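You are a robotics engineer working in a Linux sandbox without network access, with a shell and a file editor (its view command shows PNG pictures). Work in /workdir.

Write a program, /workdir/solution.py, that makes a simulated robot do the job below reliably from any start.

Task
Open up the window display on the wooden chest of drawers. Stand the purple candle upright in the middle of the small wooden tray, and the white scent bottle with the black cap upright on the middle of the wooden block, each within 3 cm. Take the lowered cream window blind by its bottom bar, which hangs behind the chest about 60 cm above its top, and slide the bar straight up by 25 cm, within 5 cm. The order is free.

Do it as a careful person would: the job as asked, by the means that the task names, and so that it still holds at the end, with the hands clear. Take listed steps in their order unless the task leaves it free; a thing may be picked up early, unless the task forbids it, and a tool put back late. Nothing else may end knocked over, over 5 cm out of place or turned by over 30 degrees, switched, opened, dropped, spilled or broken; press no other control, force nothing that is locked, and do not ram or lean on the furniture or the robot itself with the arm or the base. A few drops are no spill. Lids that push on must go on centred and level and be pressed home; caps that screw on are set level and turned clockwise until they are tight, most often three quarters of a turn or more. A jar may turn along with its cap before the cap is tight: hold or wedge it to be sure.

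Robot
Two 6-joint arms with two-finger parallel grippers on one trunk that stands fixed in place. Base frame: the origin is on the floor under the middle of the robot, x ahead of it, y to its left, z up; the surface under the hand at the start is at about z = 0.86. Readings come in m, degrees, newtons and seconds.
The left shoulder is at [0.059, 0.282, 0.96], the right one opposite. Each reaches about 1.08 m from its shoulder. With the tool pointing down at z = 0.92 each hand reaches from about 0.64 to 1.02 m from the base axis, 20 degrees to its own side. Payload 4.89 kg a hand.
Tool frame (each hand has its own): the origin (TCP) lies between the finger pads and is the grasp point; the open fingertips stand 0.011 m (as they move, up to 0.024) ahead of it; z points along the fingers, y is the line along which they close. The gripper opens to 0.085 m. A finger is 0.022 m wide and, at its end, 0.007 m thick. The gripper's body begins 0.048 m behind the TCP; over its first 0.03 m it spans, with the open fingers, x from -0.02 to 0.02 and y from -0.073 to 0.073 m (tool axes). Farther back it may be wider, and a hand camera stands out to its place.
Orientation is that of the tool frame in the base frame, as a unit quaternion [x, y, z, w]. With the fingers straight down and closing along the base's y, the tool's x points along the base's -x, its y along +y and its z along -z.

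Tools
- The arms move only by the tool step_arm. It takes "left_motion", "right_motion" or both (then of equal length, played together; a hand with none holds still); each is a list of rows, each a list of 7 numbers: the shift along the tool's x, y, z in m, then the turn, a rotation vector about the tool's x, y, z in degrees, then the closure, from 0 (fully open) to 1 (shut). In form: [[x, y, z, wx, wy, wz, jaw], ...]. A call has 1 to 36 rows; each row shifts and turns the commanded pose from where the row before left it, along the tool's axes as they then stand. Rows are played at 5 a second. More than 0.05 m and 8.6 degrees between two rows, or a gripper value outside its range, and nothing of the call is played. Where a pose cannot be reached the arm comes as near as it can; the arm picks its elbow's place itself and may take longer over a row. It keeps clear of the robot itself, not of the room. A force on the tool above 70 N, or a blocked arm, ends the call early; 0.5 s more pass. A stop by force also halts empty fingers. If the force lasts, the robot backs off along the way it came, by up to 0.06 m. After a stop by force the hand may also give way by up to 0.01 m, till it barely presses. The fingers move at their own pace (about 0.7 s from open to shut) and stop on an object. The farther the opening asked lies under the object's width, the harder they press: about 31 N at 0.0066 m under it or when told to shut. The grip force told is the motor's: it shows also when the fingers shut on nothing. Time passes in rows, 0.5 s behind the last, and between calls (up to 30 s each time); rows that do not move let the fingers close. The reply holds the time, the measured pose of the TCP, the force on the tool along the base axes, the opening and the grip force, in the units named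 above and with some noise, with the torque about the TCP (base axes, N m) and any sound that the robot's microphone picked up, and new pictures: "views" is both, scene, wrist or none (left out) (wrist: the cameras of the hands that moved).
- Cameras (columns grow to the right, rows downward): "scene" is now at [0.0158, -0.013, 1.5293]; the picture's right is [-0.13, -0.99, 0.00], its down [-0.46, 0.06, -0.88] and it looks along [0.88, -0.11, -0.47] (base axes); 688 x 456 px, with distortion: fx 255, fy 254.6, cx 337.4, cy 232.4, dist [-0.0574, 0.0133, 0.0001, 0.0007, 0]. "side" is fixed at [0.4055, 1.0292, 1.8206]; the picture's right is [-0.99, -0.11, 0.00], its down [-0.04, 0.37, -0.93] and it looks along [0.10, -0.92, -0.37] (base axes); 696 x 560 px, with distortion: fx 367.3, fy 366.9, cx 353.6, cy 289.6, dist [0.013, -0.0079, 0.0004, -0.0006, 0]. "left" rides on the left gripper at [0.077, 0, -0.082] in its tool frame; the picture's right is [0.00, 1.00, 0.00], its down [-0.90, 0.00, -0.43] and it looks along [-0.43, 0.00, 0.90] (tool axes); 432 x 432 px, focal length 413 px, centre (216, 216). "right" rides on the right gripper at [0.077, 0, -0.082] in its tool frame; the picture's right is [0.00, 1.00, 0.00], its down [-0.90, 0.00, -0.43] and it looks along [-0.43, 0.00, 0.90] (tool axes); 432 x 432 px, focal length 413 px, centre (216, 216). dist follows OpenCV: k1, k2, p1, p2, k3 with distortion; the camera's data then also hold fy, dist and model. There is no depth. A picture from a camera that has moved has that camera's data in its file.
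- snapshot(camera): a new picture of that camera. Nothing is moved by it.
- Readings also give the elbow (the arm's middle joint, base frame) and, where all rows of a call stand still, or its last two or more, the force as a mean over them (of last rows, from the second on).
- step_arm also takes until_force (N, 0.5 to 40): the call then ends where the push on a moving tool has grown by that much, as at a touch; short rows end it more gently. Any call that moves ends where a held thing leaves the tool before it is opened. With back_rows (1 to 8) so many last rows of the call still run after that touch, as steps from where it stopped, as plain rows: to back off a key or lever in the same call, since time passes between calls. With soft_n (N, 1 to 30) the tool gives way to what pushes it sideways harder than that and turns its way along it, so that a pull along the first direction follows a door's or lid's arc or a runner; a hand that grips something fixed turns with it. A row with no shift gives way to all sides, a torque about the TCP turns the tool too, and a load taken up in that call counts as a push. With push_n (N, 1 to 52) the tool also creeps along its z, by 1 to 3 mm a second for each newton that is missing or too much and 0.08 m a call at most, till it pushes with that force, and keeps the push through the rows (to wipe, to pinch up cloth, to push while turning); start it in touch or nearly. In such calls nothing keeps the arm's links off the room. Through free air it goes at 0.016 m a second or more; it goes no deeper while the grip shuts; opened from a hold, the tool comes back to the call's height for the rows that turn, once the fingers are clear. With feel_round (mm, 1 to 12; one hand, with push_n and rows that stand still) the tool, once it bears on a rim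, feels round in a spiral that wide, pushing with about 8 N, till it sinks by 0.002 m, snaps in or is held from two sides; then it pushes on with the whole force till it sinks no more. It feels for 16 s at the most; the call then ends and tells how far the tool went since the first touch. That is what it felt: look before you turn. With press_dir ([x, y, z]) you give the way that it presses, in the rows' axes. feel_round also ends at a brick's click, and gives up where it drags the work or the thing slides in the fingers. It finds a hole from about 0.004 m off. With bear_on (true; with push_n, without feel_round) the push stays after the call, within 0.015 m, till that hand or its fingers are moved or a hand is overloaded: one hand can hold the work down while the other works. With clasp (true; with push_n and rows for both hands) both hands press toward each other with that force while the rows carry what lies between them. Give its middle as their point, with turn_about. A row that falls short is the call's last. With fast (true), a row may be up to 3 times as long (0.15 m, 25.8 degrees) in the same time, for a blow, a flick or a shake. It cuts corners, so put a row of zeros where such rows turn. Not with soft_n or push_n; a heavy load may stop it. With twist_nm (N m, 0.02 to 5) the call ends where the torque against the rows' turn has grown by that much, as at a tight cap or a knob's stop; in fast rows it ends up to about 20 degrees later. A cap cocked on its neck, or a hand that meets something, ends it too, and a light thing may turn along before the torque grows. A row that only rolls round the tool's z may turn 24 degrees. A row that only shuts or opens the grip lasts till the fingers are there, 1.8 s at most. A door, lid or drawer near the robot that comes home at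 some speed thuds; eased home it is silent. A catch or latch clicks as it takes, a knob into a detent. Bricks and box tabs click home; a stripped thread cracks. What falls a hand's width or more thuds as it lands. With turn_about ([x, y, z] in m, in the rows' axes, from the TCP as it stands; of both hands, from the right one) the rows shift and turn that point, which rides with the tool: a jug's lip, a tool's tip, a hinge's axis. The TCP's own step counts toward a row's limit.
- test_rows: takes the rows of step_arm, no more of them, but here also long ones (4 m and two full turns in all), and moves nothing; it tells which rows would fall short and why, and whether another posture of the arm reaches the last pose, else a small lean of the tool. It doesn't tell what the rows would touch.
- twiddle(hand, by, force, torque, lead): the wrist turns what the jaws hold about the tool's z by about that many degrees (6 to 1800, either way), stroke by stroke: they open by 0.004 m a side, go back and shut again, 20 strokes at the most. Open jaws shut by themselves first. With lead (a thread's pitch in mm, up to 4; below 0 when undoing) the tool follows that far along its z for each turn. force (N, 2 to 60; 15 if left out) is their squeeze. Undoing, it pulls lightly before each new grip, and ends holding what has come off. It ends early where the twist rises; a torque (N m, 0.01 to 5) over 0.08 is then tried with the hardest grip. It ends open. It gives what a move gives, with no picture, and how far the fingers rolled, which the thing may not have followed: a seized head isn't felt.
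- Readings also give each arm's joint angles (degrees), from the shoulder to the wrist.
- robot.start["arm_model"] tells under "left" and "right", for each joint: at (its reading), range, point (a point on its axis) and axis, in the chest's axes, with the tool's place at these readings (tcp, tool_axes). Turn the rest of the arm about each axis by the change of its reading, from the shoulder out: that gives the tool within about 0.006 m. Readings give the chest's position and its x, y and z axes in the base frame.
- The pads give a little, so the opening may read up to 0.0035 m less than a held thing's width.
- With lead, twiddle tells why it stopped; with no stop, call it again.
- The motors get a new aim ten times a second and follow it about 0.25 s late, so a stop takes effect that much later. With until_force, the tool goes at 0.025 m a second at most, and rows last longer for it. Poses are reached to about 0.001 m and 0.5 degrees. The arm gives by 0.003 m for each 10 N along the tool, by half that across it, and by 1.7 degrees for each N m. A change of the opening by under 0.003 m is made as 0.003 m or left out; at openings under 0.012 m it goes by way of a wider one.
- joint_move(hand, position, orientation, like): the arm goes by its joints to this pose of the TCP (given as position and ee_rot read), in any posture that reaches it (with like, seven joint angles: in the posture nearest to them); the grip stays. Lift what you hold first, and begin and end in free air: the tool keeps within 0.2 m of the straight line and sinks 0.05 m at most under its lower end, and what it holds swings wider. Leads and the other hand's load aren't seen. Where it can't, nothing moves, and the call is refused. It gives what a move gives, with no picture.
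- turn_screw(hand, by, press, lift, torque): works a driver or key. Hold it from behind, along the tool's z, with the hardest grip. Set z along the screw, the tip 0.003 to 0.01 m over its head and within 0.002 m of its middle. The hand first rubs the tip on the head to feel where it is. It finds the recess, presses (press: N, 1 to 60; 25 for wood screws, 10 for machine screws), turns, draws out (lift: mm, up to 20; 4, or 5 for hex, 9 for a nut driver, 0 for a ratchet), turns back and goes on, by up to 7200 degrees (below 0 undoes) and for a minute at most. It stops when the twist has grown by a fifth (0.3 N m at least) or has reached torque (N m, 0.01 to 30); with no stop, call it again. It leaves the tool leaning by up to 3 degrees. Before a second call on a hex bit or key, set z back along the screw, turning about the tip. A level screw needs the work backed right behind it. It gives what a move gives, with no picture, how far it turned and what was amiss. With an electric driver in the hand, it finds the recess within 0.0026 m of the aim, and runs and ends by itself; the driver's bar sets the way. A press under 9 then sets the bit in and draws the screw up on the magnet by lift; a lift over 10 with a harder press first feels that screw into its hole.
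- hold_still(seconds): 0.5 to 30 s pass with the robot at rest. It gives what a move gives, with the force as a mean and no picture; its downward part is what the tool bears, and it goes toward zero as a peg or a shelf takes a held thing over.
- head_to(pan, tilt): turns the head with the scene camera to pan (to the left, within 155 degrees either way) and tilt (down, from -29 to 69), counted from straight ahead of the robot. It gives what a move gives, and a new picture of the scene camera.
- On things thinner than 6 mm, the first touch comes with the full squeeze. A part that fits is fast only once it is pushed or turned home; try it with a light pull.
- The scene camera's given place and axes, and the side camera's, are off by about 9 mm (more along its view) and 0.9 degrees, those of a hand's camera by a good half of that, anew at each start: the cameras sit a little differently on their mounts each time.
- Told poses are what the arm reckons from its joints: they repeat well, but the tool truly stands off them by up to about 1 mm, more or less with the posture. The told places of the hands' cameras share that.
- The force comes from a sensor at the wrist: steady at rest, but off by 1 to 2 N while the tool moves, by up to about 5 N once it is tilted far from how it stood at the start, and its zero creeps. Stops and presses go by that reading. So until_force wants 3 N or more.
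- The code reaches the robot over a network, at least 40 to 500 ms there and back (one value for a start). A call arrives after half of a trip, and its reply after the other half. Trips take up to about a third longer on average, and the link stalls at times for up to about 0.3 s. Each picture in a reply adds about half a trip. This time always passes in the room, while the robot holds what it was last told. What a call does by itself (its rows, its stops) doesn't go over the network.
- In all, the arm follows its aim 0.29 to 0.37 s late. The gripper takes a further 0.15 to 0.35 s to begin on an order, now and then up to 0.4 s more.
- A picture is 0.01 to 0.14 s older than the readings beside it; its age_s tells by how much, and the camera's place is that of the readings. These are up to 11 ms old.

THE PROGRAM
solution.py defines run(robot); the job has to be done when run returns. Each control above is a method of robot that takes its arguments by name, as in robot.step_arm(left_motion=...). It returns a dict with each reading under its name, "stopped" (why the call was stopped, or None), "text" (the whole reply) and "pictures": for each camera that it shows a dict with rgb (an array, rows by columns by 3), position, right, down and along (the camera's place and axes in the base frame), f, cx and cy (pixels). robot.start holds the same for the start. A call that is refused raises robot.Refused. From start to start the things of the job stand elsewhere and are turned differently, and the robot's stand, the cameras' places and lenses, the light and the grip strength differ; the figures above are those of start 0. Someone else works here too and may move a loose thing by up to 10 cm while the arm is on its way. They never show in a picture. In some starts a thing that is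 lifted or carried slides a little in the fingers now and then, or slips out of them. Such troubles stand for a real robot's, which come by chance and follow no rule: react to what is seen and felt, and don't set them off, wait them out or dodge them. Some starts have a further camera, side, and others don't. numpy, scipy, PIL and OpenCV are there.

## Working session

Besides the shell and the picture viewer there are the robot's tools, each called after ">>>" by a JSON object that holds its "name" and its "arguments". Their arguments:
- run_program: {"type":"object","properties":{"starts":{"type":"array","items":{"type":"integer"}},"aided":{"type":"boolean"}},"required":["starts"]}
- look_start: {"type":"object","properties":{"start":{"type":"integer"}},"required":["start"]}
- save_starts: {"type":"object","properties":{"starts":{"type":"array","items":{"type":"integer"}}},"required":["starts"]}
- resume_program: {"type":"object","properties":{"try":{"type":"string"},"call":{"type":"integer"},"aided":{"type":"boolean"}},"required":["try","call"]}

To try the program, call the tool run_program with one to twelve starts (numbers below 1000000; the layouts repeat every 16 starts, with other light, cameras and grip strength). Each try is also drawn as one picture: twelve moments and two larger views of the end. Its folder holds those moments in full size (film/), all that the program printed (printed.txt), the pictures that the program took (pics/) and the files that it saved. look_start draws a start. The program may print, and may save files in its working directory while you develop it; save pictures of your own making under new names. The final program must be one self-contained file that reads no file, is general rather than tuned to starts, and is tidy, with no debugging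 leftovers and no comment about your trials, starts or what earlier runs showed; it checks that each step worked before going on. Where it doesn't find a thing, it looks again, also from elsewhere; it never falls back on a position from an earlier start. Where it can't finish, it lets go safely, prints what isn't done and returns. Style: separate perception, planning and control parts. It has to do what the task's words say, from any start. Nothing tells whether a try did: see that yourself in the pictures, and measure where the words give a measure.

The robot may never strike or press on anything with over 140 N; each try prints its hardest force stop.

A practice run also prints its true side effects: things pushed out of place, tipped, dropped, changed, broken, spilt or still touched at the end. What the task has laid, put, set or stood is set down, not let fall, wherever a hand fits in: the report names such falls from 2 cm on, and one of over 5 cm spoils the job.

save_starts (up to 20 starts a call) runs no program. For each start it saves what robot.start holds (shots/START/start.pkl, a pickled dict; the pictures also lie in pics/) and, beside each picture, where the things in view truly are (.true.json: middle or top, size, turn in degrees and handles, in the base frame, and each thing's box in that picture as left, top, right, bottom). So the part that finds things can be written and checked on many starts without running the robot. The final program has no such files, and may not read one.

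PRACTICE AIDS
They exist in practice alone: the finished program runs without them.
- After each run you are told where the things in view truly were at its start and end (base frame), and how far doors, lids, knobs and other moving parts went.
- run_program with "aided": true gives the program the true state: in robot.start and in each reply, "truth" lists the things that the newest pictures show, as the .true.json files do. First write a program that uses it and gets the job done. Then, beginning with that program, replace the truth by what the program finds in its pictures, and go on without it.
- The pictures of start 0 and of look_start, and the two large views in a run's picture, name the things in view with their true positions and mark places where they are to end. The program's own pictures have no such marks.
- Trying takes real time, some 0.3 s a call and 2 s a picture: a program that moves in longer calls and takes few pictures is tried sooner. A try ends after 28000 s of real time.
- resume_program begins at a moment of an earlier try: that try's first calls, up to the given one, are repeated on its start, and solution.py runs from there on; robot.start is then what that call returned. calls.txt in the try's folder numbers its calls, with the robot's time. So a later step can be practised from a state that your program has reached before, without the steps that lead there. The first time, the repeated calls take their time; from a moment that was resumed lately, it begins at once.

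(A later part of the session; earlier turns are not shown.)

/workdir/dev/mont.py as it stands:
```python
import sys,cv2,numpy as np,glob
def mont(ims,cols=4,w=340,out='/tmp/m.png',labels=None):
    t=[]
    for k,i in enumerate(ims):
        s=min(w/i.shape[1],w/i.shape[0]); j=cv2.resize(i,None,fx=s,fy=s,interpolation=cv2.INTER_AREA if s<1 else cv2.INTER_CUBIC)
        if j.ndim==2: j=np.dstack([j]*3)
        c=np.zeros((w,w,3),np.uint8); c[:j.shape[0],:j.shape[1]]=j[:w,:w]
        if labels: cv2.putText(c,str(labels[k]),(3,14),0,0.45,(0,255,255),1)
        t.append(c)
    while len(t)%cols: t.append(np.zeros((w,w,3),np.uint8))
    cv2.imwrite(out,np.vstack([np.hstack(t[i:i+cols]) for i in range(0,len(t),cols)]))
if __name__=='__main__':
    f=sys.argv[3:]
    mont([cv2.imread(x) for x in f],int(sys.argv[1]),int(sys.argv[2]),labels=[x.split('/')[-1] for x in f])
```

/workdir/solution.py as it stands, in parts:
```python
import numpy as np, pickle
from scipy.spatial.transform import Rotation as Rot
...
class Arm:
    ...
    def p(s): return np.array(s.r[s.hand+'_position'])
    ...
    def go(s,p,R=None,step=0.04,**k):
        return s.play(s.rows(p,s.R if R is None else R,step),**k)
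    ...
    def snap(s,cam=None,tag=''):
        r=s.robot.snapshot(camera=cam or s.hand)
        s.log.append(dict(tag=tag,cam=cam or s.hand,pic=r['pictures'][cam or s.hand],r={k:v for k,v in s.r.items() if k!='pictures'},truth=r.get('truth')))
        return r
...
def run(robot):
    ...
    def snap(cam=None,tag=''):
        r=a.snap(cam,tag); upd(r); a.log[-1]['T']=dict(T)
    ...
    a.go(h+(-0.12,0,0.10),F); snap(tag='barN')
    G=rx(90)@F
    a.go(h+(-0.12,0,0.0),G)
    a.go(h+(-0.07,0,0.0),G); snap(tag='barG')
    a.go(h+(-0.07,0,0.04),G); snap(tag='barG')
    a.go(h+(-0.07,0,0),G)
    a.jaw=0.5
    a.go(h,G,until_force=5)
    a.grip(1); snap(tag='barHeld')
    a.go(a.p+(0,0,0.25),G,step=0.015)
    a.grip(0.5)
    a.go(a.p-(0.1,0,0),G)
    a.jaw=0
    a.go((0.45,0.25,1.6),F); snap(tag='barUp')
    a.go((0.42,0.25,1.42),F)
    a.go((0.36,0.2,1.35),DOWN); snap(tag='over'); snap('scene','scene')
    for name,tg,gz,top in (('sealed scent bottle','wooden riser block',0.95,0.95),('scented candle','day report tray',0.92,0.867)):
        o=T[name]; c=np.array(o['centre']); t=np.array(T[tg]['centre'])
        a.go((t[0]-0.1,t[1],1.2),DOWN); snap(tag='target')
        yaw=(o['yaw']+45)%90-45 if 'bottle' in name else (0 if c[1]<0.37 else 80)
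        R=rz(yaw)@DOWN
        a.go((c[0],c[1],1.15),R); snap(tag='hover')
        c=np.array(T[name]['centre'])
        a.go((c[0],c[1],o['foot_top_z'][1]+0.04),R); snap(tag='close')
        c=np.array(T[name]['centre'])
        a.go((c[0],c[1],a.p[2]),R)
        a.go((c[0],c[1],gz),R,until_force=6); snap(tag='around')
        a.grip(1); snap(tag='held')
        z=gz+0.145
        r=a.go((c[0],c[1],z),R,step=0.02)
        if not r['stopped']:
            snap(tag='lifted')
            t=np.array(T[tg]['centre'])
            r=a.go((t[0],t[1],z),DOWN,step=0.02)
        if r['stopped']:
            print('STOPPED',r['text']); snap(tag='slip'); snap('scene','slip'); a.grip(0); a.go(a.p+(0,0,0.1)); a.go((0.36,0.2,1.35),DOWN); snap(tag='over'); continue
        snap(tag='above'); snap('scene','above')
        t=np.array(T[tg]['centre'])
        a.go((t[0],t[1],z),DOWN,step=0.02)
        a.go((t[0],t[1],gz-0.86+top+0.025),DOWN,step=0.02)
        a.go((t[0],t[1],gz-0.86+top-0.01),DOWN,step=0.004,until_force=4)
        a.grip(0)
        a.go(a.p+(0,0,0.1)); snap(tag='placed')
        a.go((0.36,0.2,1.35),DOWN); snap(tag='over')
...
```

>>> {"name": "run_program", "arguments": {"starts": [0,2,4,5], "aided": true}}

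```text
start 0: the program ran to its end; ended at 122 s after 77 calls; force stops 0; side effects: none; picture: runs/003_start0/film.png
truly, at the start (base frame, m): scented candle middle [0.454, 0.333, 0.902], turned 16.0 degrees; day report tray middle [0.636, 0.242, 0.872], turned 156.0 degrees; sealed scent bottle middle [0.385, 0.129, 0.925], turned -32.0 degrees; wooden riser block middle [0.641, 0.035, 0.905], turned -118.0 degrees; right window blind bar middle [0.719, 0.25, 1.485], slid to 0.0 (shut 0.0, open 0.875); scatter cushion middle [0.518, -0.219, 0.918]
truly, at the end (base frame, m): scented candle middle [0.636, 0.242, 0.906], turned 15.0 degrees; day report tray middle [0.636, 0.242, 0.872], turned 156.0 degrees; sealed scent bottle middle [0.641, 0.035, 1.015], turned 0.0 degrees; wooden riser block middle [0.641, 0.035, 0.905], turned -118.0 degrees; right window blind bar middle [0.719, 0.25, 1.743], slid to 0.258 (shut 0.0, open 0.875); scatter cushion middle [0.518, -0.219, 0.918]
truly, parts that move: right window blind bar slides from 0 (shut) to 875 (open) mm: 0 at the start, 0 to 258 on the way, 258 at the end; wool s drawer slides from 0 (shut) to 296 (open) mm: 0 at the start, 0 to 0 on the way, 0 at the end; knee s drawer slides from 0 (shut) to 296 (open) mm: 0 at the start, 0 to 0 on the way, 0 at the end; wool m drawer slides from 0 (shut) to 296 (open) mm: 0 at the start, 0 to 0 on the way, 0 at the end
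 now lies on the row's line, as far along as the tool got
t 78.9 [0.6406, 0.035, 1.0409] F [0.4, -0.2, -0.1] M [0.02, 0.06, 0.02] w 0.0852 0.0 q [22.4, 27.4, 0.0, 70.5, 97.9, 89.9, 22.2] None
t 80.4 [0.6407, 0.035, 1.1408] F [0.2, 0.3, -0.1] M [-0.05, 0.04, -0.01] w 0.0852 0.1 q [22.4, 27.2, 0.0, 56.3, 83.5, 89.9, 22.2] None
t 83.9 [0.3587, 0.198, 1.3509] F [0.2, -0.1, 0.0] M [0.02, 0.02, 0.0] w 0.0852 0.0 q [15.6, -10.8, 0.0, 67.5, 56.6, 90.2, 15.9] None
t 86.7 [0.536, 0.242, 1.1997] F [0.0, -0.5, -0.2] M [0.05, 0.01, -0.01] w 0.0852 0.1 q [5.2, 0.5, 0.0, 81.1, 81.3, 90.0, 5.0] None
t 89.0 [0.4547, 0.3325, 1.149] F [0.1, -0.4, 0.3] M [0.07, 0.0, 0.0] w 0.0852 0.0 q [-7.0, -15.3, 0.0, 102.3, 87.4, 89.7, -6.7] None
t 91.5 [0.4538, 0.3326, 0.9845] F [-0.1, -0.2, 0.1] M [0.01, -0.03, 0.01] w 0.0852 0.1 q [-6.6, -10.9, 0.0, 123.4, 112.4, 90.4, -6.9] None
t 93.2 [0.4538, 0.3338, 0.9848] F [0.4, -0.3, 0.2] M [0.03, 0.05, 0.01] w 0.0852 0.0 q [-7.2, -11.3, 0.0, 123.9, 112.8, 89.8, -7.5] None
t 96.8 [0.4538, 0.333, 0.9206] F [0.5, 0.0, 0.4] M [0.01, 0.06, 0.02] w 0.0852 0.2 q [-7.0, -5.8, 0.0, 129.8, 123.6, 89.9, -6.7] None
t 99.6 [0.4541, 0.3328, 0.92] F [0.4, 0.6, 0.2] M [-0.06, 0.07, 0.02] w 0.076 31.0 q [-7.0, -5.7, 0.0, 129.9, 123.8, 89.9, -6.7] None
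t 102.9 [0.4536, 0.3325, 1.065] F [0.2, 0.0, -4.5] M [0.0, 0.04, -0.01] w 0.076 30.1 q [-6.7, -14.4, 0.0, 113.9, 99.4, 90.2, -6.5] None
t 106.5 [0.6352, 0.2403, 1.0656] F [0.0, -0.1, -3.4] M [0.0, 0.0, -0.01] w 0.076 30.5 q [4.6, 13.6, 0.0, 86.1, 100.0, 90.3, 4.4] None
t 108.9 [0.6363, 0.2423, 1.0645] F [-0.3, 0.0, -3.7] M [0.0, -0.05, 0.0] w 0.076 30.8 q [4.2, 13.9, 0.0, 85.7, 99.4, 89.8, 4.0] None
t 111.1 [0.6364, 0.2425, 0.9528] F [-0.1, -0.4, -3.2] M [0.05, -0.01, 0.0] w 0.076 30.8 q [4.2, 18.3, 0.0, 97.3, 115.7, 89.8, 4.5] None
t 113.8 [0.6361, 0.2416, 0.9246] F [0.4, -0.1, -2.6] M [0.01, 0.03, 0.02] w 0.076 31.1 q [4.4, 20.1, 0.0, 99.3, 119.6, 90.1, 4.3] stopped in row 9 (left hand): the force on the tool changed by as much as was asked; the commanded pose now lies on the row's line, as far along as the tool got
t 115.4 [0.6351, 0.2416, 0.9246] F [0.3, -0.3, 0.2] M [0.04, 0.03, 0.0] w 0.0852 0.0 q [4.4, 20.0, 0.0, 99.5, 119.6, 90.1, 4.3] None
t 117.0 [0.636, 0.2416, 1.0253] F [0.0, 0.3, 0.1] M [-0.05, 0.0, -0.01] w 0.0852 0.1 q [4.4, 15.0, 0.0, 90.3, 105.3, 90.1, 4.3] None
t 120.6 [0.3596, 0.2004, 1.3489] F [0.6, 0.2, -0.4] M [-0.04, 0.09, 0.0] w 0.0852 0.1 q [15.2, -11.1, 0.0, 68.1, 57.0, 90.2, 15.1] None

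start 2: the program ran to its end; ended at 99 s after 77 calls; force stops 0; side effects: none; picture: runs/003_start2/film.png
truly, at the start (base frame, m): scented candle middle [0.515, 0.324, 0.902], turned 9.0 degrees; day report tray middle [0.69, 0.327, 0.872], turned 97.0 degrees; sealed scent bottle middle [0.474, 0.132, 0.925], turned 56.0 degrees; wooden riser block middle [0.674, 0.136, 0.905], turned 92.0 degrees; right window blind bar middle [0.769, 0.3, 1.485], slid to 0.0 (shut 0.0, open 0.875); scatter cushion middle [0.568, -0.169, 0.918]
truly, at the end (base frame, m): scented candle middle [0.688, 0.327, 0.906], turned 9.0 degrees; day report tray middle [0.69, 0.327, 0.872], turned 97.0 degrees; sealed scent bottle middle [0.674, 0.136, 1.015], turned 90.0 degrees; wooden riser block middle [0.674, 0.136, 0.905], turned 92.0 degrees; right window blind bar middle [0.769, 0.3, 1.734], slid to 0.2488 (shut 0.0, open 0.875); scatter cushion middle [0.568, -0.169, 0.918]
truly, parts that move: right window blind bar slides from 0 (shut) to 875 (open) mm: 0 at the start, 0 to 248.8 on the way, 248.8 at the end; wool s drawer slides from 0 (shut) to 296 (open) mm: 0 at the start, 0 to 0 on the way, 0 at the end; knee s drawer slides from 0 (shut) to 296 (open) mm: 0 at the start, 0 to 0 on the way, 0 at the end; wool m drawer slides from 0 (shut) to 296 (open) mm: 0 at the start, 0 to 0 on the way, 0 at the end; sport s drawer slides from 0 (shut) to 296 (open) mm: 0 at the start, 0 to 0 on the way, 0 at the end
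 the row's line, as far along as the tool got
t 64.5 [0.6741, 0.1363, 1.04] F [0.0, 0.3, 0.1] M [-0.06, 0.01, -0.01] w 0.0853 0.2 q [13.4, 24.5, 0.0, 75.0, 99.6, 90.1, 13.3] None
t 65.9 [0.6745, 0.1362, 1.1396] F [0.5, 0.0, 0.0] M [-0.01, 0.08, 0.0] w 0.0853 0.0 q [13.4, 23.9, 0.0, 61.3, 85.3, 90.1, 13.3] None
t 68.8 [0.3603, 0.198, 1.352] F [0.6, 0.0, 0.1] M [-0.02, 0.1, 0.0] w 0.0853 0.0 q [15.4, -10.5, 0.0, 67.0, 56.4, 90.0, 15.8] None
t 71.3 [0.5905, 0.3272, 1.1995] F [-0.5, -0.8, 0.1] M [0.1, -0.09, -0.01] w 0.0853 0.1 q [-4.4, 4.8, 0.0, 76.7, 81.1, 90.2, -4.5] None
t 72.9 [0.5149, 0.324, 1.1497] F [0.8, 0.0, 0.8] M [0.01, 0.13, -0.01] w 0.0853 0.1 q [-5.0, -6.5, 0.0, 95.2, 89.0, 89.7, -5.1] None
t 74.8 [0.5146, 0.3244, 0.9853] F [0.2, 0.0, 0.5] M [-0.01, 0.03, 0.02] w 0.0853 0.0 q [-4.7, -1.7, 0.0, 115.4, 113.4, 90.3, -4.8] None
t 75.9 [0.5146, 0.3243, 0.9854] F [0.2, 0.1, 0.4] M [-0.03, 0.03, 0.0] w 0.0853 0.1 q [-4.7, -1.8, 0.0, 115.4, 113.5, 90.3, -4.3] None
t 79.3 [0.5156, 0.3235, 0.92] F [0.0, 0.0, 0.8] M [-0.01, -0.01, 0.0] w 0.0853 0.0 q [-4.8, 3.1, 0.0, 121.5, 124.6, 89.9, -4.8] None
t 81.5 [0.5157, 0.3236, 0.9202] F [0.3, 0.0, 0.8] M [0.01, 0.03, 0.0] w 0.0756 27.0 q [-4.8, 3.1, 0.0, 121.5, 124.6, 89.9, -5.1] None
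t 84.0 [0.5141, 0.3236, 1.0652] F [-0.3, 0.3, -3.8] M [-0.06, -0.02, 0.0] w 0.0756 26.1 q [-4.9, -5.6, 0.0, 106.7, 101.4, 89.9, -4.6] None
t 86.7 [0.6899, 0.3271, 1.0643] F [-0.3, -0.3, -3.7] M [0.02, -0.04, 0.0] w 0.0756 26.5 q [-3.8, 18.4, 0.0, 79.9, 98.3, 89.9, -4.1] None
t 88.0 [0.6895, 0.3272, 1.0651] F [-0.1, 0.5, -3.8] M [-0.09, -0.01, -0.01] w 0.0756 27.1 q [-3.8, 18.4, 0.0, 79.8, 98.2, 89.9, -3.6] None
t 90.0 [0.6905, 0.3273, 0.9522] F [0.4, -0.2, -3.2] M [0.02, 0.04, 0.01] w 0.0756 27.0 q [-3.8, 22.7, 0.0, 91.0, 113.7, 89.9, -3.6] None
t 92.5 [0.689, 0.3273, 0.9247] F [0.6, 0.1, -1.8] M [-0.07, 0.04, -0.01] w 0.0756 25.9 q [-3.7, 24.2, 0.0, 93.4, 117.6, 90.2, -3.8] stopped in row 9 (left hand): the force on the tool changed by as much as was asked; the commanded pose now lies on the row's line, as far along as the tool got
t 93.9 [0.689, 0.3273, 0.9247] F [0.4, 0.1, 0.5] M [-0.03, 0.04, -0.02] w 0.0853 0.1 q [-3.7, 24.2, 0.0, 93.4, 117.6, 90.2, -3.8] None
t 95.3 [0.6891, 0.3274, 1.0242] F [0.4, 0.0, -1.1] M [-0.01, 0.06, -0.02] w 0.0853 0.1 q [-3.7, 19.4, 0.0, 84.6, 104.0, 90.2, -3.8] None
t 98.8 [0.3608, 0.2004, 1.3508] F [0.3, 0.0, 0.0] M [0.0, 0.04, -0.01] w 0.0853 0.1 q [15.2, -10.9, 0.0, 67.6, 56.8, 90.2, 15.1] None

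start 4: the program ran to its end; ended at 88 s after 71 calls; force stops 0; side effects: none; picture: runs/003_start4/film.png
truly, at the start (base frame, m): scented candle middle [0.455, 0.297, 0.902], turned -160.0 degrees; day report tray middle [0.624, 0.307, 0.872], turned -3.0 degrees; sealed scent bottle middle [0.461, 0.158, 0.925], turned -152.0 degrees; wooden riser block middle [0.649, 0.108, 0.905], turned 16.0 degrees; right window blind bar middle [0.719, 0.25, 1.485], slid to 0.0 (shut 0.0, open 0.875); scatter cushion middle [0.518, -0.219, 0.918]
truly, at the end (base frame, m): scented candle middle [0.448, 0.229, 0.902], turned -156.0 degrees; day report tray middle [0.624, 0.307, 0.872], turned -3.0 degrees; sealed scent bottle middle [0.648, 0.108, 1.015], turned -180.0 degrees; wooden riser block middle [0.649, 0.108, 0.905], turned 16.0 degrees; right window blind bar middle [0.719, 0.25, 1.737], slid to 0.252 (shut 0.0, open 0.875); scatter cushion middle [0.518, -0.219, 0.918]
truly, parts that move: right window blind bar slides from 0 (shut) to 875 (open) mm: 0 at the start, 0 to 252 on the way, 252 at the end; wool s drawer slides from 0 (shut) to 296 (open) mm: 0 at the start, 0 to 0 on the way, 0 at the end; knee s drawer slides from 0 (shut) to 296 (open) mm: 0 at the start, 0 to 0 on the way, 0 at the end; wool m drawer slides from 0 (shut) to 296 (open) mm: 0 at the start, 0 to 0 on the way, 0 at the end
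236, 0.3072, 1.1999] F [-0.7, 0.7, 0.7] M [-0.13, -0.14, -0.01] w 0.0853 0.0 q [-2.7, -4.0, 0.0, 85.5, 81.3, 89.8, -2.7] None
t 72.2 [0.4554, 0.2965, 1.1498] F [-0.8, 0.2, 0.3] M [-0.05, -0.14, 0.01] w 0.0853 0.1 q [-1.4, -13.6, 0.0, 100.9, 87.5, 90.2, -1.1] None
t 74.3 [0.4544, 0.2966, 0.9849] F [-1.0, 0.6, 0.7] M [-0.08, -0.16, 0.01] w 0.0853 0.1 q [-1.4, -9.5, 0.0, 122.3, 112.8, 90.2, -1.6] None
t 75.6 [0.45, 0.2452, 0.985] F [-1.0, 0.7, 0.1] M [-0.11, -0.17, 0.0] w 0.0853 0.0 q [5.8, -7.3, 0.0, 120.5, 113.1, 89.8, 5.6] None
t 77.8 [0.4503, 0.2447, 0.9554] F [-1.3, 0.7, 1.6] M [-0.14, -0.19, -0.01] w 0.0853 0.1 q [5.6, -5.4, 0.0, 123.6, 118.3, 89.4, 5.4] stopped in row 2 (left hand): the force on the tool changed by as much as was asked; the commanded pose now lies on the row's line, as far along as the tool got
t 80.6 [0.4514, 0.2457, 0.9651] F [-2.6, 4.6, 22.1] M [-0.82, -0.01, -0.05] w 0.0515 19.3 q [4.9, -6.3, 0.0, 122.9, 117.0, 88.5, 4.7] None
t 81.8 [0.4496, 0.2439, 1.0011] F [-1.2, 0.5, -0.1] M [-0.08, -0.17, -0.01] w 0.026 1.8 q [6.3, -8.2, 0.0, 118.7, 110.6, 90.4, 6.3] stopped in row 3 (left hand): the held thing left the tool; the commanded pose is now the measured one
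STOPPED clock: 81.8
left_position: [0.4496, 0.2439, 1.0011]
left_ee_rot: [0.0, 1.0, 0.004, 0.001]
left_ft_force: [-1.2, 0.5, -0.1]
left_moment: [-0.08, -0.17, -0.01]
left_width: 0.026
left_finger_force: 1.8
left_joint angles: [6.3, -8.2, 0.0, 118.7, 110.6, 90.4, 6.3]
left_elbow: [-0.0011, 0.4201, 1.3809]
right_position: [0.5127, -0.2824, 1.2301]
right_ee_rot: [0.0, 1.0, 0.0, 0.001]
right_ft_force: [0.2, 0.2, 0.6]
right_moment: [-0.03, 0.03, 0.01]
right_width: 0.0853
right_finger_force: 0.1
right_joint angles: [0.5, -3.8, 0.0, 80.9, 77.1, 90.0, 0.5]
right_elbow: [0.032, -0.4132, 1.384]
left joints allow a turn about the tool's z of: [180.0, -160.0]
chest position: [-0.0, 0.0001, 0.96]
chest axes: [[1.0, 0.0, 0.0], [0.0, 1.0, 0.0], [0.0, 0.0, 1.0]]
head pan, tilt: [-11.0, 24.5]
stopped in row 3 (left hand): the held thing left the tool; the commanded pose is now the measured one
t 84.1 [0.4496, 0.2439, 1.001] F [-0.8, 0.8, 0.3] M [-0.12, -0.12, -0.01] w 0.0853 0.2 q [6.4, -8.2, 0.0, 118.8, 110.7, 90.5, 6.4] None
t 85.5 [0.4493, 0.2438, 1.101] F [-0.9, 0.2, 0.3] M [-0.04, -0.15, -0.01] w 0.0853 0.0 q [6.4, -11.5, 0.0, 106.5, 95.1, 90.5, 6.4] None
t 87.7 [0.3616, 0.2002, 1.3502] F [-0.9, 0.7, 0.2] M [-0.1, -0.15, -0.01] w 0.0853 0.0 q [15.1, -10.8, 0.0, 67.6, 56.8, 90.1, 15.2] None

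start 5: the program ran to its end; ended at 100 s after 77 calls; force stops 0; side effects: none; picture: runs/003_start5/film.png
truly, at the start (base frame, m): scented candle middle [0.448, 0.339, 0.902], turned 115.0 degrees; day report tray middle [0.653, 0.366, 0.872], turned -175.0 degrees; sealed scent bottle middle [0.464, 0.065, 0.925], turned 47.0 degrees; wooden riser block middle [0.645, 0.075, 0.905], turned -96.0 degrees; right window blind bar middle [0.719, 0.3, 1.485], slid to 0.0 (shut 0.0, open 0.875); scatter cushion middle [0.518, -0.169, 0.918]
truly, at the end (base frame, m): scented candle middle [0.654, 0.366, 0.906], turned 115.0 degrees; day report tray middle [0.653, 0.366, 0.872], turned -175.0 degrees; sealed scent bottle middle [0.645, 0.075, 1.015], turned 90.0 degrees; wooden riser block middle [0.645, 0.075, 0.905], turned -96.0 degrees; right window blind bar middle [0.719, 0.3, 1.741], slid to 0.2566 (shut 0.0, open 0.875); scatter cushion middle [0.518, -0.169, 0.918]
truly, parts that move: right window blind bar slides from 0 (shut) to 875 (open) mm: 0 at the start, 0 to 256.6 on the way, 256.6 at the end; wool s drawer slides from 0 (shut) to 296 (open) mm: 0 at the start, 0 to 0 on the way, 0 at the end; sport s drawer slides from 0 (shut) to 296 (open) mm: 0 at the start, 0 to 0 on the way, 0 at the end; knee s drawer slides from 0 (shut) to 296 (open) mm: 0 at the start, 0 to 0 on the way, 0 at the end; wool m drawer slides from 0 (shut) to 296 (open) mm: 0 at the start, 0 to 0 on the way, 0 at the end
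s on the row's line, as far along as the tool got
t 64.8 [0.6456, 0.0748, 1.0398] F [1.4, 0.2, 0.8] M [-0.02, 0.21, 0.03] w 0.0852 0.0 q [19.2, 25.0, 0.0, 74.3, 99.3, 90.1, 19.1] None
t 66.2 [0.6457, 0.0755, 1.1397] F [0.2, -0.3, -0.4] M [0.03, 0.04, 0.01] w 0.0852 0.1 q [19.1, 24.4, 0.0, 60.5, 85.0, 90.1, 19.0] None
t 69.2 [0.3599, 0.1999, 1.3501] F [0.5, -0.2, 0.2] M [0.04, 0.09, 0.0] w 0.0852 0.0 q [14.9, -11.0, 0.0, 67.7, 56.8, 89.7, 15.2] None
t 71.8 [0.5533, 0.3663, 1.2] F [0.7, -0.6, 0.2] M [0.09, 0.08, 0.01] w 0.0852 0.1 q [-9.5, -1.2, 0.0, 82.8, 81.3, 89.9, -9.7] None
t 73.3 [0.4487, 0.3389, 1.1498] F [1.5, 0.0, -0.2] M [0.02, 0.24, 0.02] w 0.0852 0.0 q [-7.8, -16.1, 0.0, 102.7, 86.8, 90.3, -7.6] None
t 75.6 [0.4474, 0.3388, 0.9843] F [0.8, 0.0, 0.5] M [0.0, 0.12, 0.02] w 0.0852 0.0 q [-8.0, -12.3, 0.0, 124.6, 112.3, 89.8, -8.3] None
t 76.7 [0.4484, 0.3383, 0.9844] F [1.1, -0.2, 0.5] M [0.05, 0.15, 0.02] w 0.0852 0.0 q [-7.6, -12.1, 0.0, 124.4, 112.5, 90.4, -7.3] None
t 80.1 [0.4472, 0.3386, 0.9201] F [1.0, -0.3, 0.6] M [0.03, 0.14, 0.02] w 0.0852 0.1 q [-8.0, -7.0, 0.0, 131.0, 123.8, 89.9, -8.2] None
t 82.3 [0.4472, 0.3388, 0.9204] F [1.3, -0.1, 0.5] M [0.02, 0.18, 0.02] w 0.076 41.3 q [-8.0, -7.1, 0.0, 131.0, 123.8, 89.9, -8.2] None
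t 84.9 [0.4478, 0.3395, 1.0653] F [1.1, 0.7, -4.3] M [-0.1, 0.14, -0.01] w 0.076 41.2 q [-8.1, -15.6, 0.0, 114.7, 99.0, 89.9, -7.8] None
t 88.1 [0.6537, 0.3654, 1.0652] F [1.2, -0.9, -4.4] M [0.12, 0.17, 0.0] w 0.076 41.1 q [-7.8, 12.7, 0.0, 87.2, 100.1, 89.8, -8.0] None
t 89.5 [0.6533, 0.3661, 1.0649] F [1.0, -0.2, -4.0] M [0.04, 0.14, 0.01] w 0.076 41.3 q [-7.9, 12.7, 0.0, 87.3, 100.2, 89.8, -8.1] None
t 91.5 [0.6523, 0.3662, 0.9522] F [0.8, -0.7, -3.2] M [0.1, 0.11, 0.0] w 0.076 41.4 q [-7.9, 17.5, 0.0, 98.3, 115.5, 90.0, -7.6] None
t 94.0 [0.653, 0.3664, 0.9249] F [0.8, 0.0, -2.3] M [-0.01, 0.06, 0.0] w 0.076 41.5 q [-7.7, 19.3, 0.0, 100.4, 119.5, 90.3, -7.9] stopped in row 9 (left hand): the force on the tool changed by as much as was asked; the commanded pose now lies on the row's line, as far along as the tool got
t 95.3 [0.6529, 0.3664, 0.9249] F [0.6, -0.1, 0.0] M [0.02, 0.08, 0.0] w 0.0852 0.0 q [-7.7, 19.3, 0.0, 100.3, 119.4, 90.3, -7.9] None
t 96.7 [0.6529, 0.3666, 1.0245] F [0.7, 0.1, -0.5] M [-0.01, 0.11, 0.01] w 0.0852 0.1 q [-7.8, 14.0, 0.0, 91.6, 105.6, 90.3, -7.9] None
t 100.1 [0.3597, 0.2, 1.3497] F [0.9, -0.6, -0.2] M [0.1, 0.15, 0.0] w 0.0852 0.1 q [15.2, -11.1, 0.0, 67.9, 57.0, 90.1, 15.6] None
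```

```bash
cd /workdir; python3 - <<'E'
import pickle,sys,numpy as np
sys.path.insert(0,'dev')
from mont import mont
L=pickle.load(open('runs/003_start4/log.pkl','rb'))
for l in L:
    t={x['name']:x for x in l['truth']}
    print(l['tag'],l['r']['clock'],l['r']['left_position'],t.get('scented candle',{}).get('centre'),l['pic']['age_s'])
L0=pickle.load(open('runs/003_start5/log.pkl','rb'))
S=[l for l in L0[11:] if l['cam']=='left']
mont([l['pic']['rgb'][...,::-1] for l in S],6,260,labels=[l['tag'] for l in S])
E
grep -n "w 0.05" runs/003_start5/printed.txt | cut -c1-150
```

```text
over 1.9 [0.3596, 0.1999, 1.3494] [0.455, 0.297, 0.902] 0.033
barF 5.2 [0.4203, 0.2502, 1.4002] [0.455, 0.297, 0.902] 0.023
barF 7.0 [0.4191, 0.2503, 1.5396] [0.455, 0.297, 0.902] 0.043
barN 8.9 [0.5687, 0.2495, 1.4583] [0.455, 0.297, 0.902] 0.03
barN 10.4 [0.568, 0.2501, 1.5584] [0.455, 0.297, 0.902] 0.036
barG 14.9 [0.6174, 0.2503, 1.4585] [0.455, 0.297, 0.902] 0.039
barG 16.0 [0.6184, 0.2498, 1.4972] [0.455, 0.297, 0.902] 0.039
barHeld 22.8 [0.6879, 0.25, 1.4584] [0.455, 0.297, 0.902] 0.033
barUp 34.1 [0.4498, 0.2512, 1.6] [0.455, 0.297, 0.902] 0.032
over 39.2 [0.3592, 0.2001, 1.3509] [0.455, 0.297, 0.902] 0.026
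scene 39.2 [0.3592, 0.2001, 1.3509] [0.455, 0.297, 0.902] 0.033
target 41.7 [0.5492, 0.1066, 1.1983] [0.455, 0.297, 0.902] 0.019
hover 43.4 [0.4598, 0.1575, 1.1504] [0.455, 0.297, 0.902] 0.039
close 45.1 [0.4615, 0.1578, 1.03] [0.455, 0.297, 0.902] 0.039
around 50.2 [0.4612, 0.1586, 0.9499] [0.455, 0.297, 0.902] 0.019
held 52.5 [0.461, 0.1587, 0.9501] [0.455, 0.297, 0.902] 0.022
lifted 55.0 [0.4611, 0.1579, 1.0949] [0.455, 0.297, 0.902] 0.022
above 57.9 [0.6496, 0.107, 1.0943] [0.455, 0.297, 0.902] 0.032
above 57.9 [0.6496, 0.107, 1.0943] [0.455, 0.297, 0.902] 0.016
placed 65.4 [0.6488, 0.1083, 1.1405] [0.455, 0.297, 0.902] 0.035
over 68.3 [0.3606, 0.2004, 1.3496] [0.455, 0.297, 0.902] 0.035
target 70.7 [0.5236, 0.3072, 1.1999] [0.455, 0.297, 0.902] 0.022
hover 72.2 [0.4554, 0.2965, 1.1498] [0.455, 0.297, 0.902] 0.045
close 74.3 [0.4544, 0.2966, 0.9849] [0.45, 0.245, 0.903] 0.028
around 77.8 [0.4503, 0.2447, 0.9554] [0.447, 0.218, 0.902] 0.045
held 80.6 [0.4514, 0.2457, 0.9651] [0.448, 0.235, 0.903] 0.022
slip 81.8 [0.4496, 0.2439, 1.0011] [0.448, 0.229, 0.902] 0.018
slip 81.8 [0.4496, 0.2439, 1.0011] [0.448, 0.229, 0.902] 0.026
over 87.7 [0.3616, 0.2002, 1.3502] [0.448, 0.229, 0.902] 0.018
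end 87.7 [0.3616, 0.2002, 1.3502] [0.448, 0.229, 0.902] 0.036
23:t 52.7 [0.4642, 0.0648, 0.9498] F [1.9, 0.0, 0.5] M [-0.01, 0.27, 0.01] w 0.0552 41.5 q [26.9, 10.3, 0.0, 108.0, 118.4, 89.9, -15.8] None
24:t 55.3 [0.4638, 0.0651, 1.0951] F [0.8, 0.5, -2.2] M [-0.07, 0.11, -0.01] w 0.0552 41.0 q [26.8, 4.2, 0.0, 92.7, 97.0, 89.9, -16.3] None
25:t 58.3 [0.6455, 0.0747, 1.0956] F [1.1, 1.0, -2.2] M [-0.15, 0.13, 0.01] w 0.0552 40.9 q [19.2, 24.1, 0.0, 67.4, 91.7, 90.1, 19.0] None
26:t 59.6 [0.6447, 0.0745, 1.0946] F [0.8, -0.5, -2.0] M [0.05, 0.12, 0.0] w 0.0552 41.3 q [19.2, 24.3, 0.0, 67.2, 91.2, 90.0, 19.5] None
27:t 60.8 [0.6444, 0.0747, 1.0651] F [1.0, -0.2, -2.0] M [0.03, 0.14, 0.01] w 0.0552 41.0 q [19.2, 24.4, 0.0, 71.4, 95.9, 90.1, 19.1] None
28:t 63.2 [0.6456, 0.0747, 1.0398] F [1.6, -0.1, -1.3] M [-0.05, 0.25, 0.04] w 0.0552 41.3 q [19.2, 25.0, 0.0, 74.3, 99.4, 90.1, 19.1] stopped in row 
```

View /tmp/m.png

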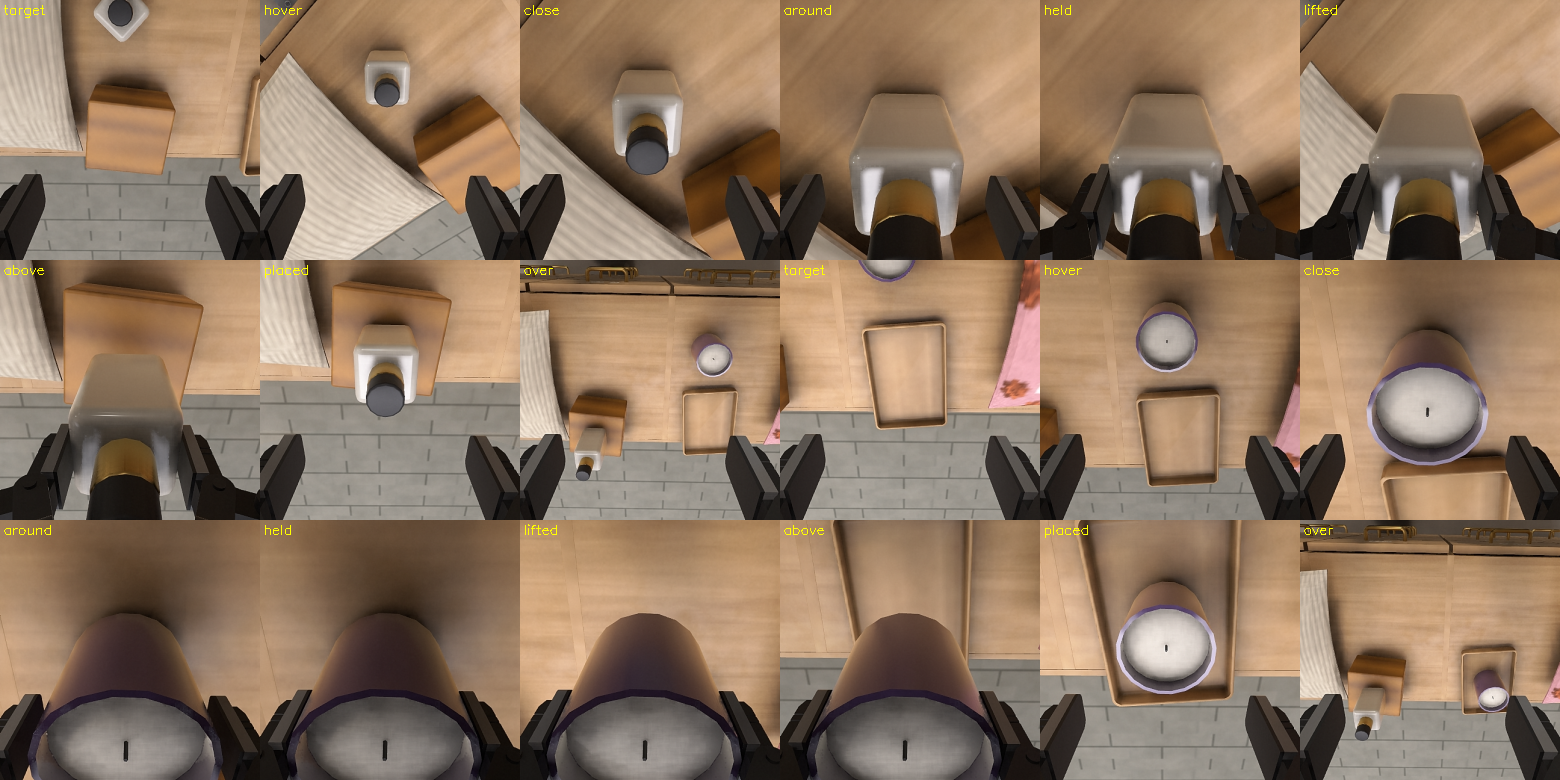

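```bash
cd /workdir; python3 - <<'E'
s=open('solution.py').read()
s=s.replace("import numpy as np, pickle","import numpy as np, pickle, builtins\ndef print(*a): builtins.print(*a,file=open('trace.txt','a'))")
s=s.replace("""        c=np.array(T[name]['centre'])
        a.go((c[0],c[1],a.p[2]),R)
""","""        while np.hypot(*(np.array(T[name]['centre'])-c)[:2])>0.002:
            c=np.array(T[name]['centre']); builtins.print('moved',name,c)
            a.go((c[0],c[1],a.p[2]),R); snap(tag='close')
        a.go((c[0],c[1],a.p[2]),R)
""")
s=s.replace("print('STOPPED',r['text'])","builtins.print('STOPPED',name,r['stopped'],a.p)")
s=s.replace("snap(tag='around')","pass").replace("; snap(tag='barHeld')","")
open('solution.py','w').write(s)
E
```

```text
(no output)
```

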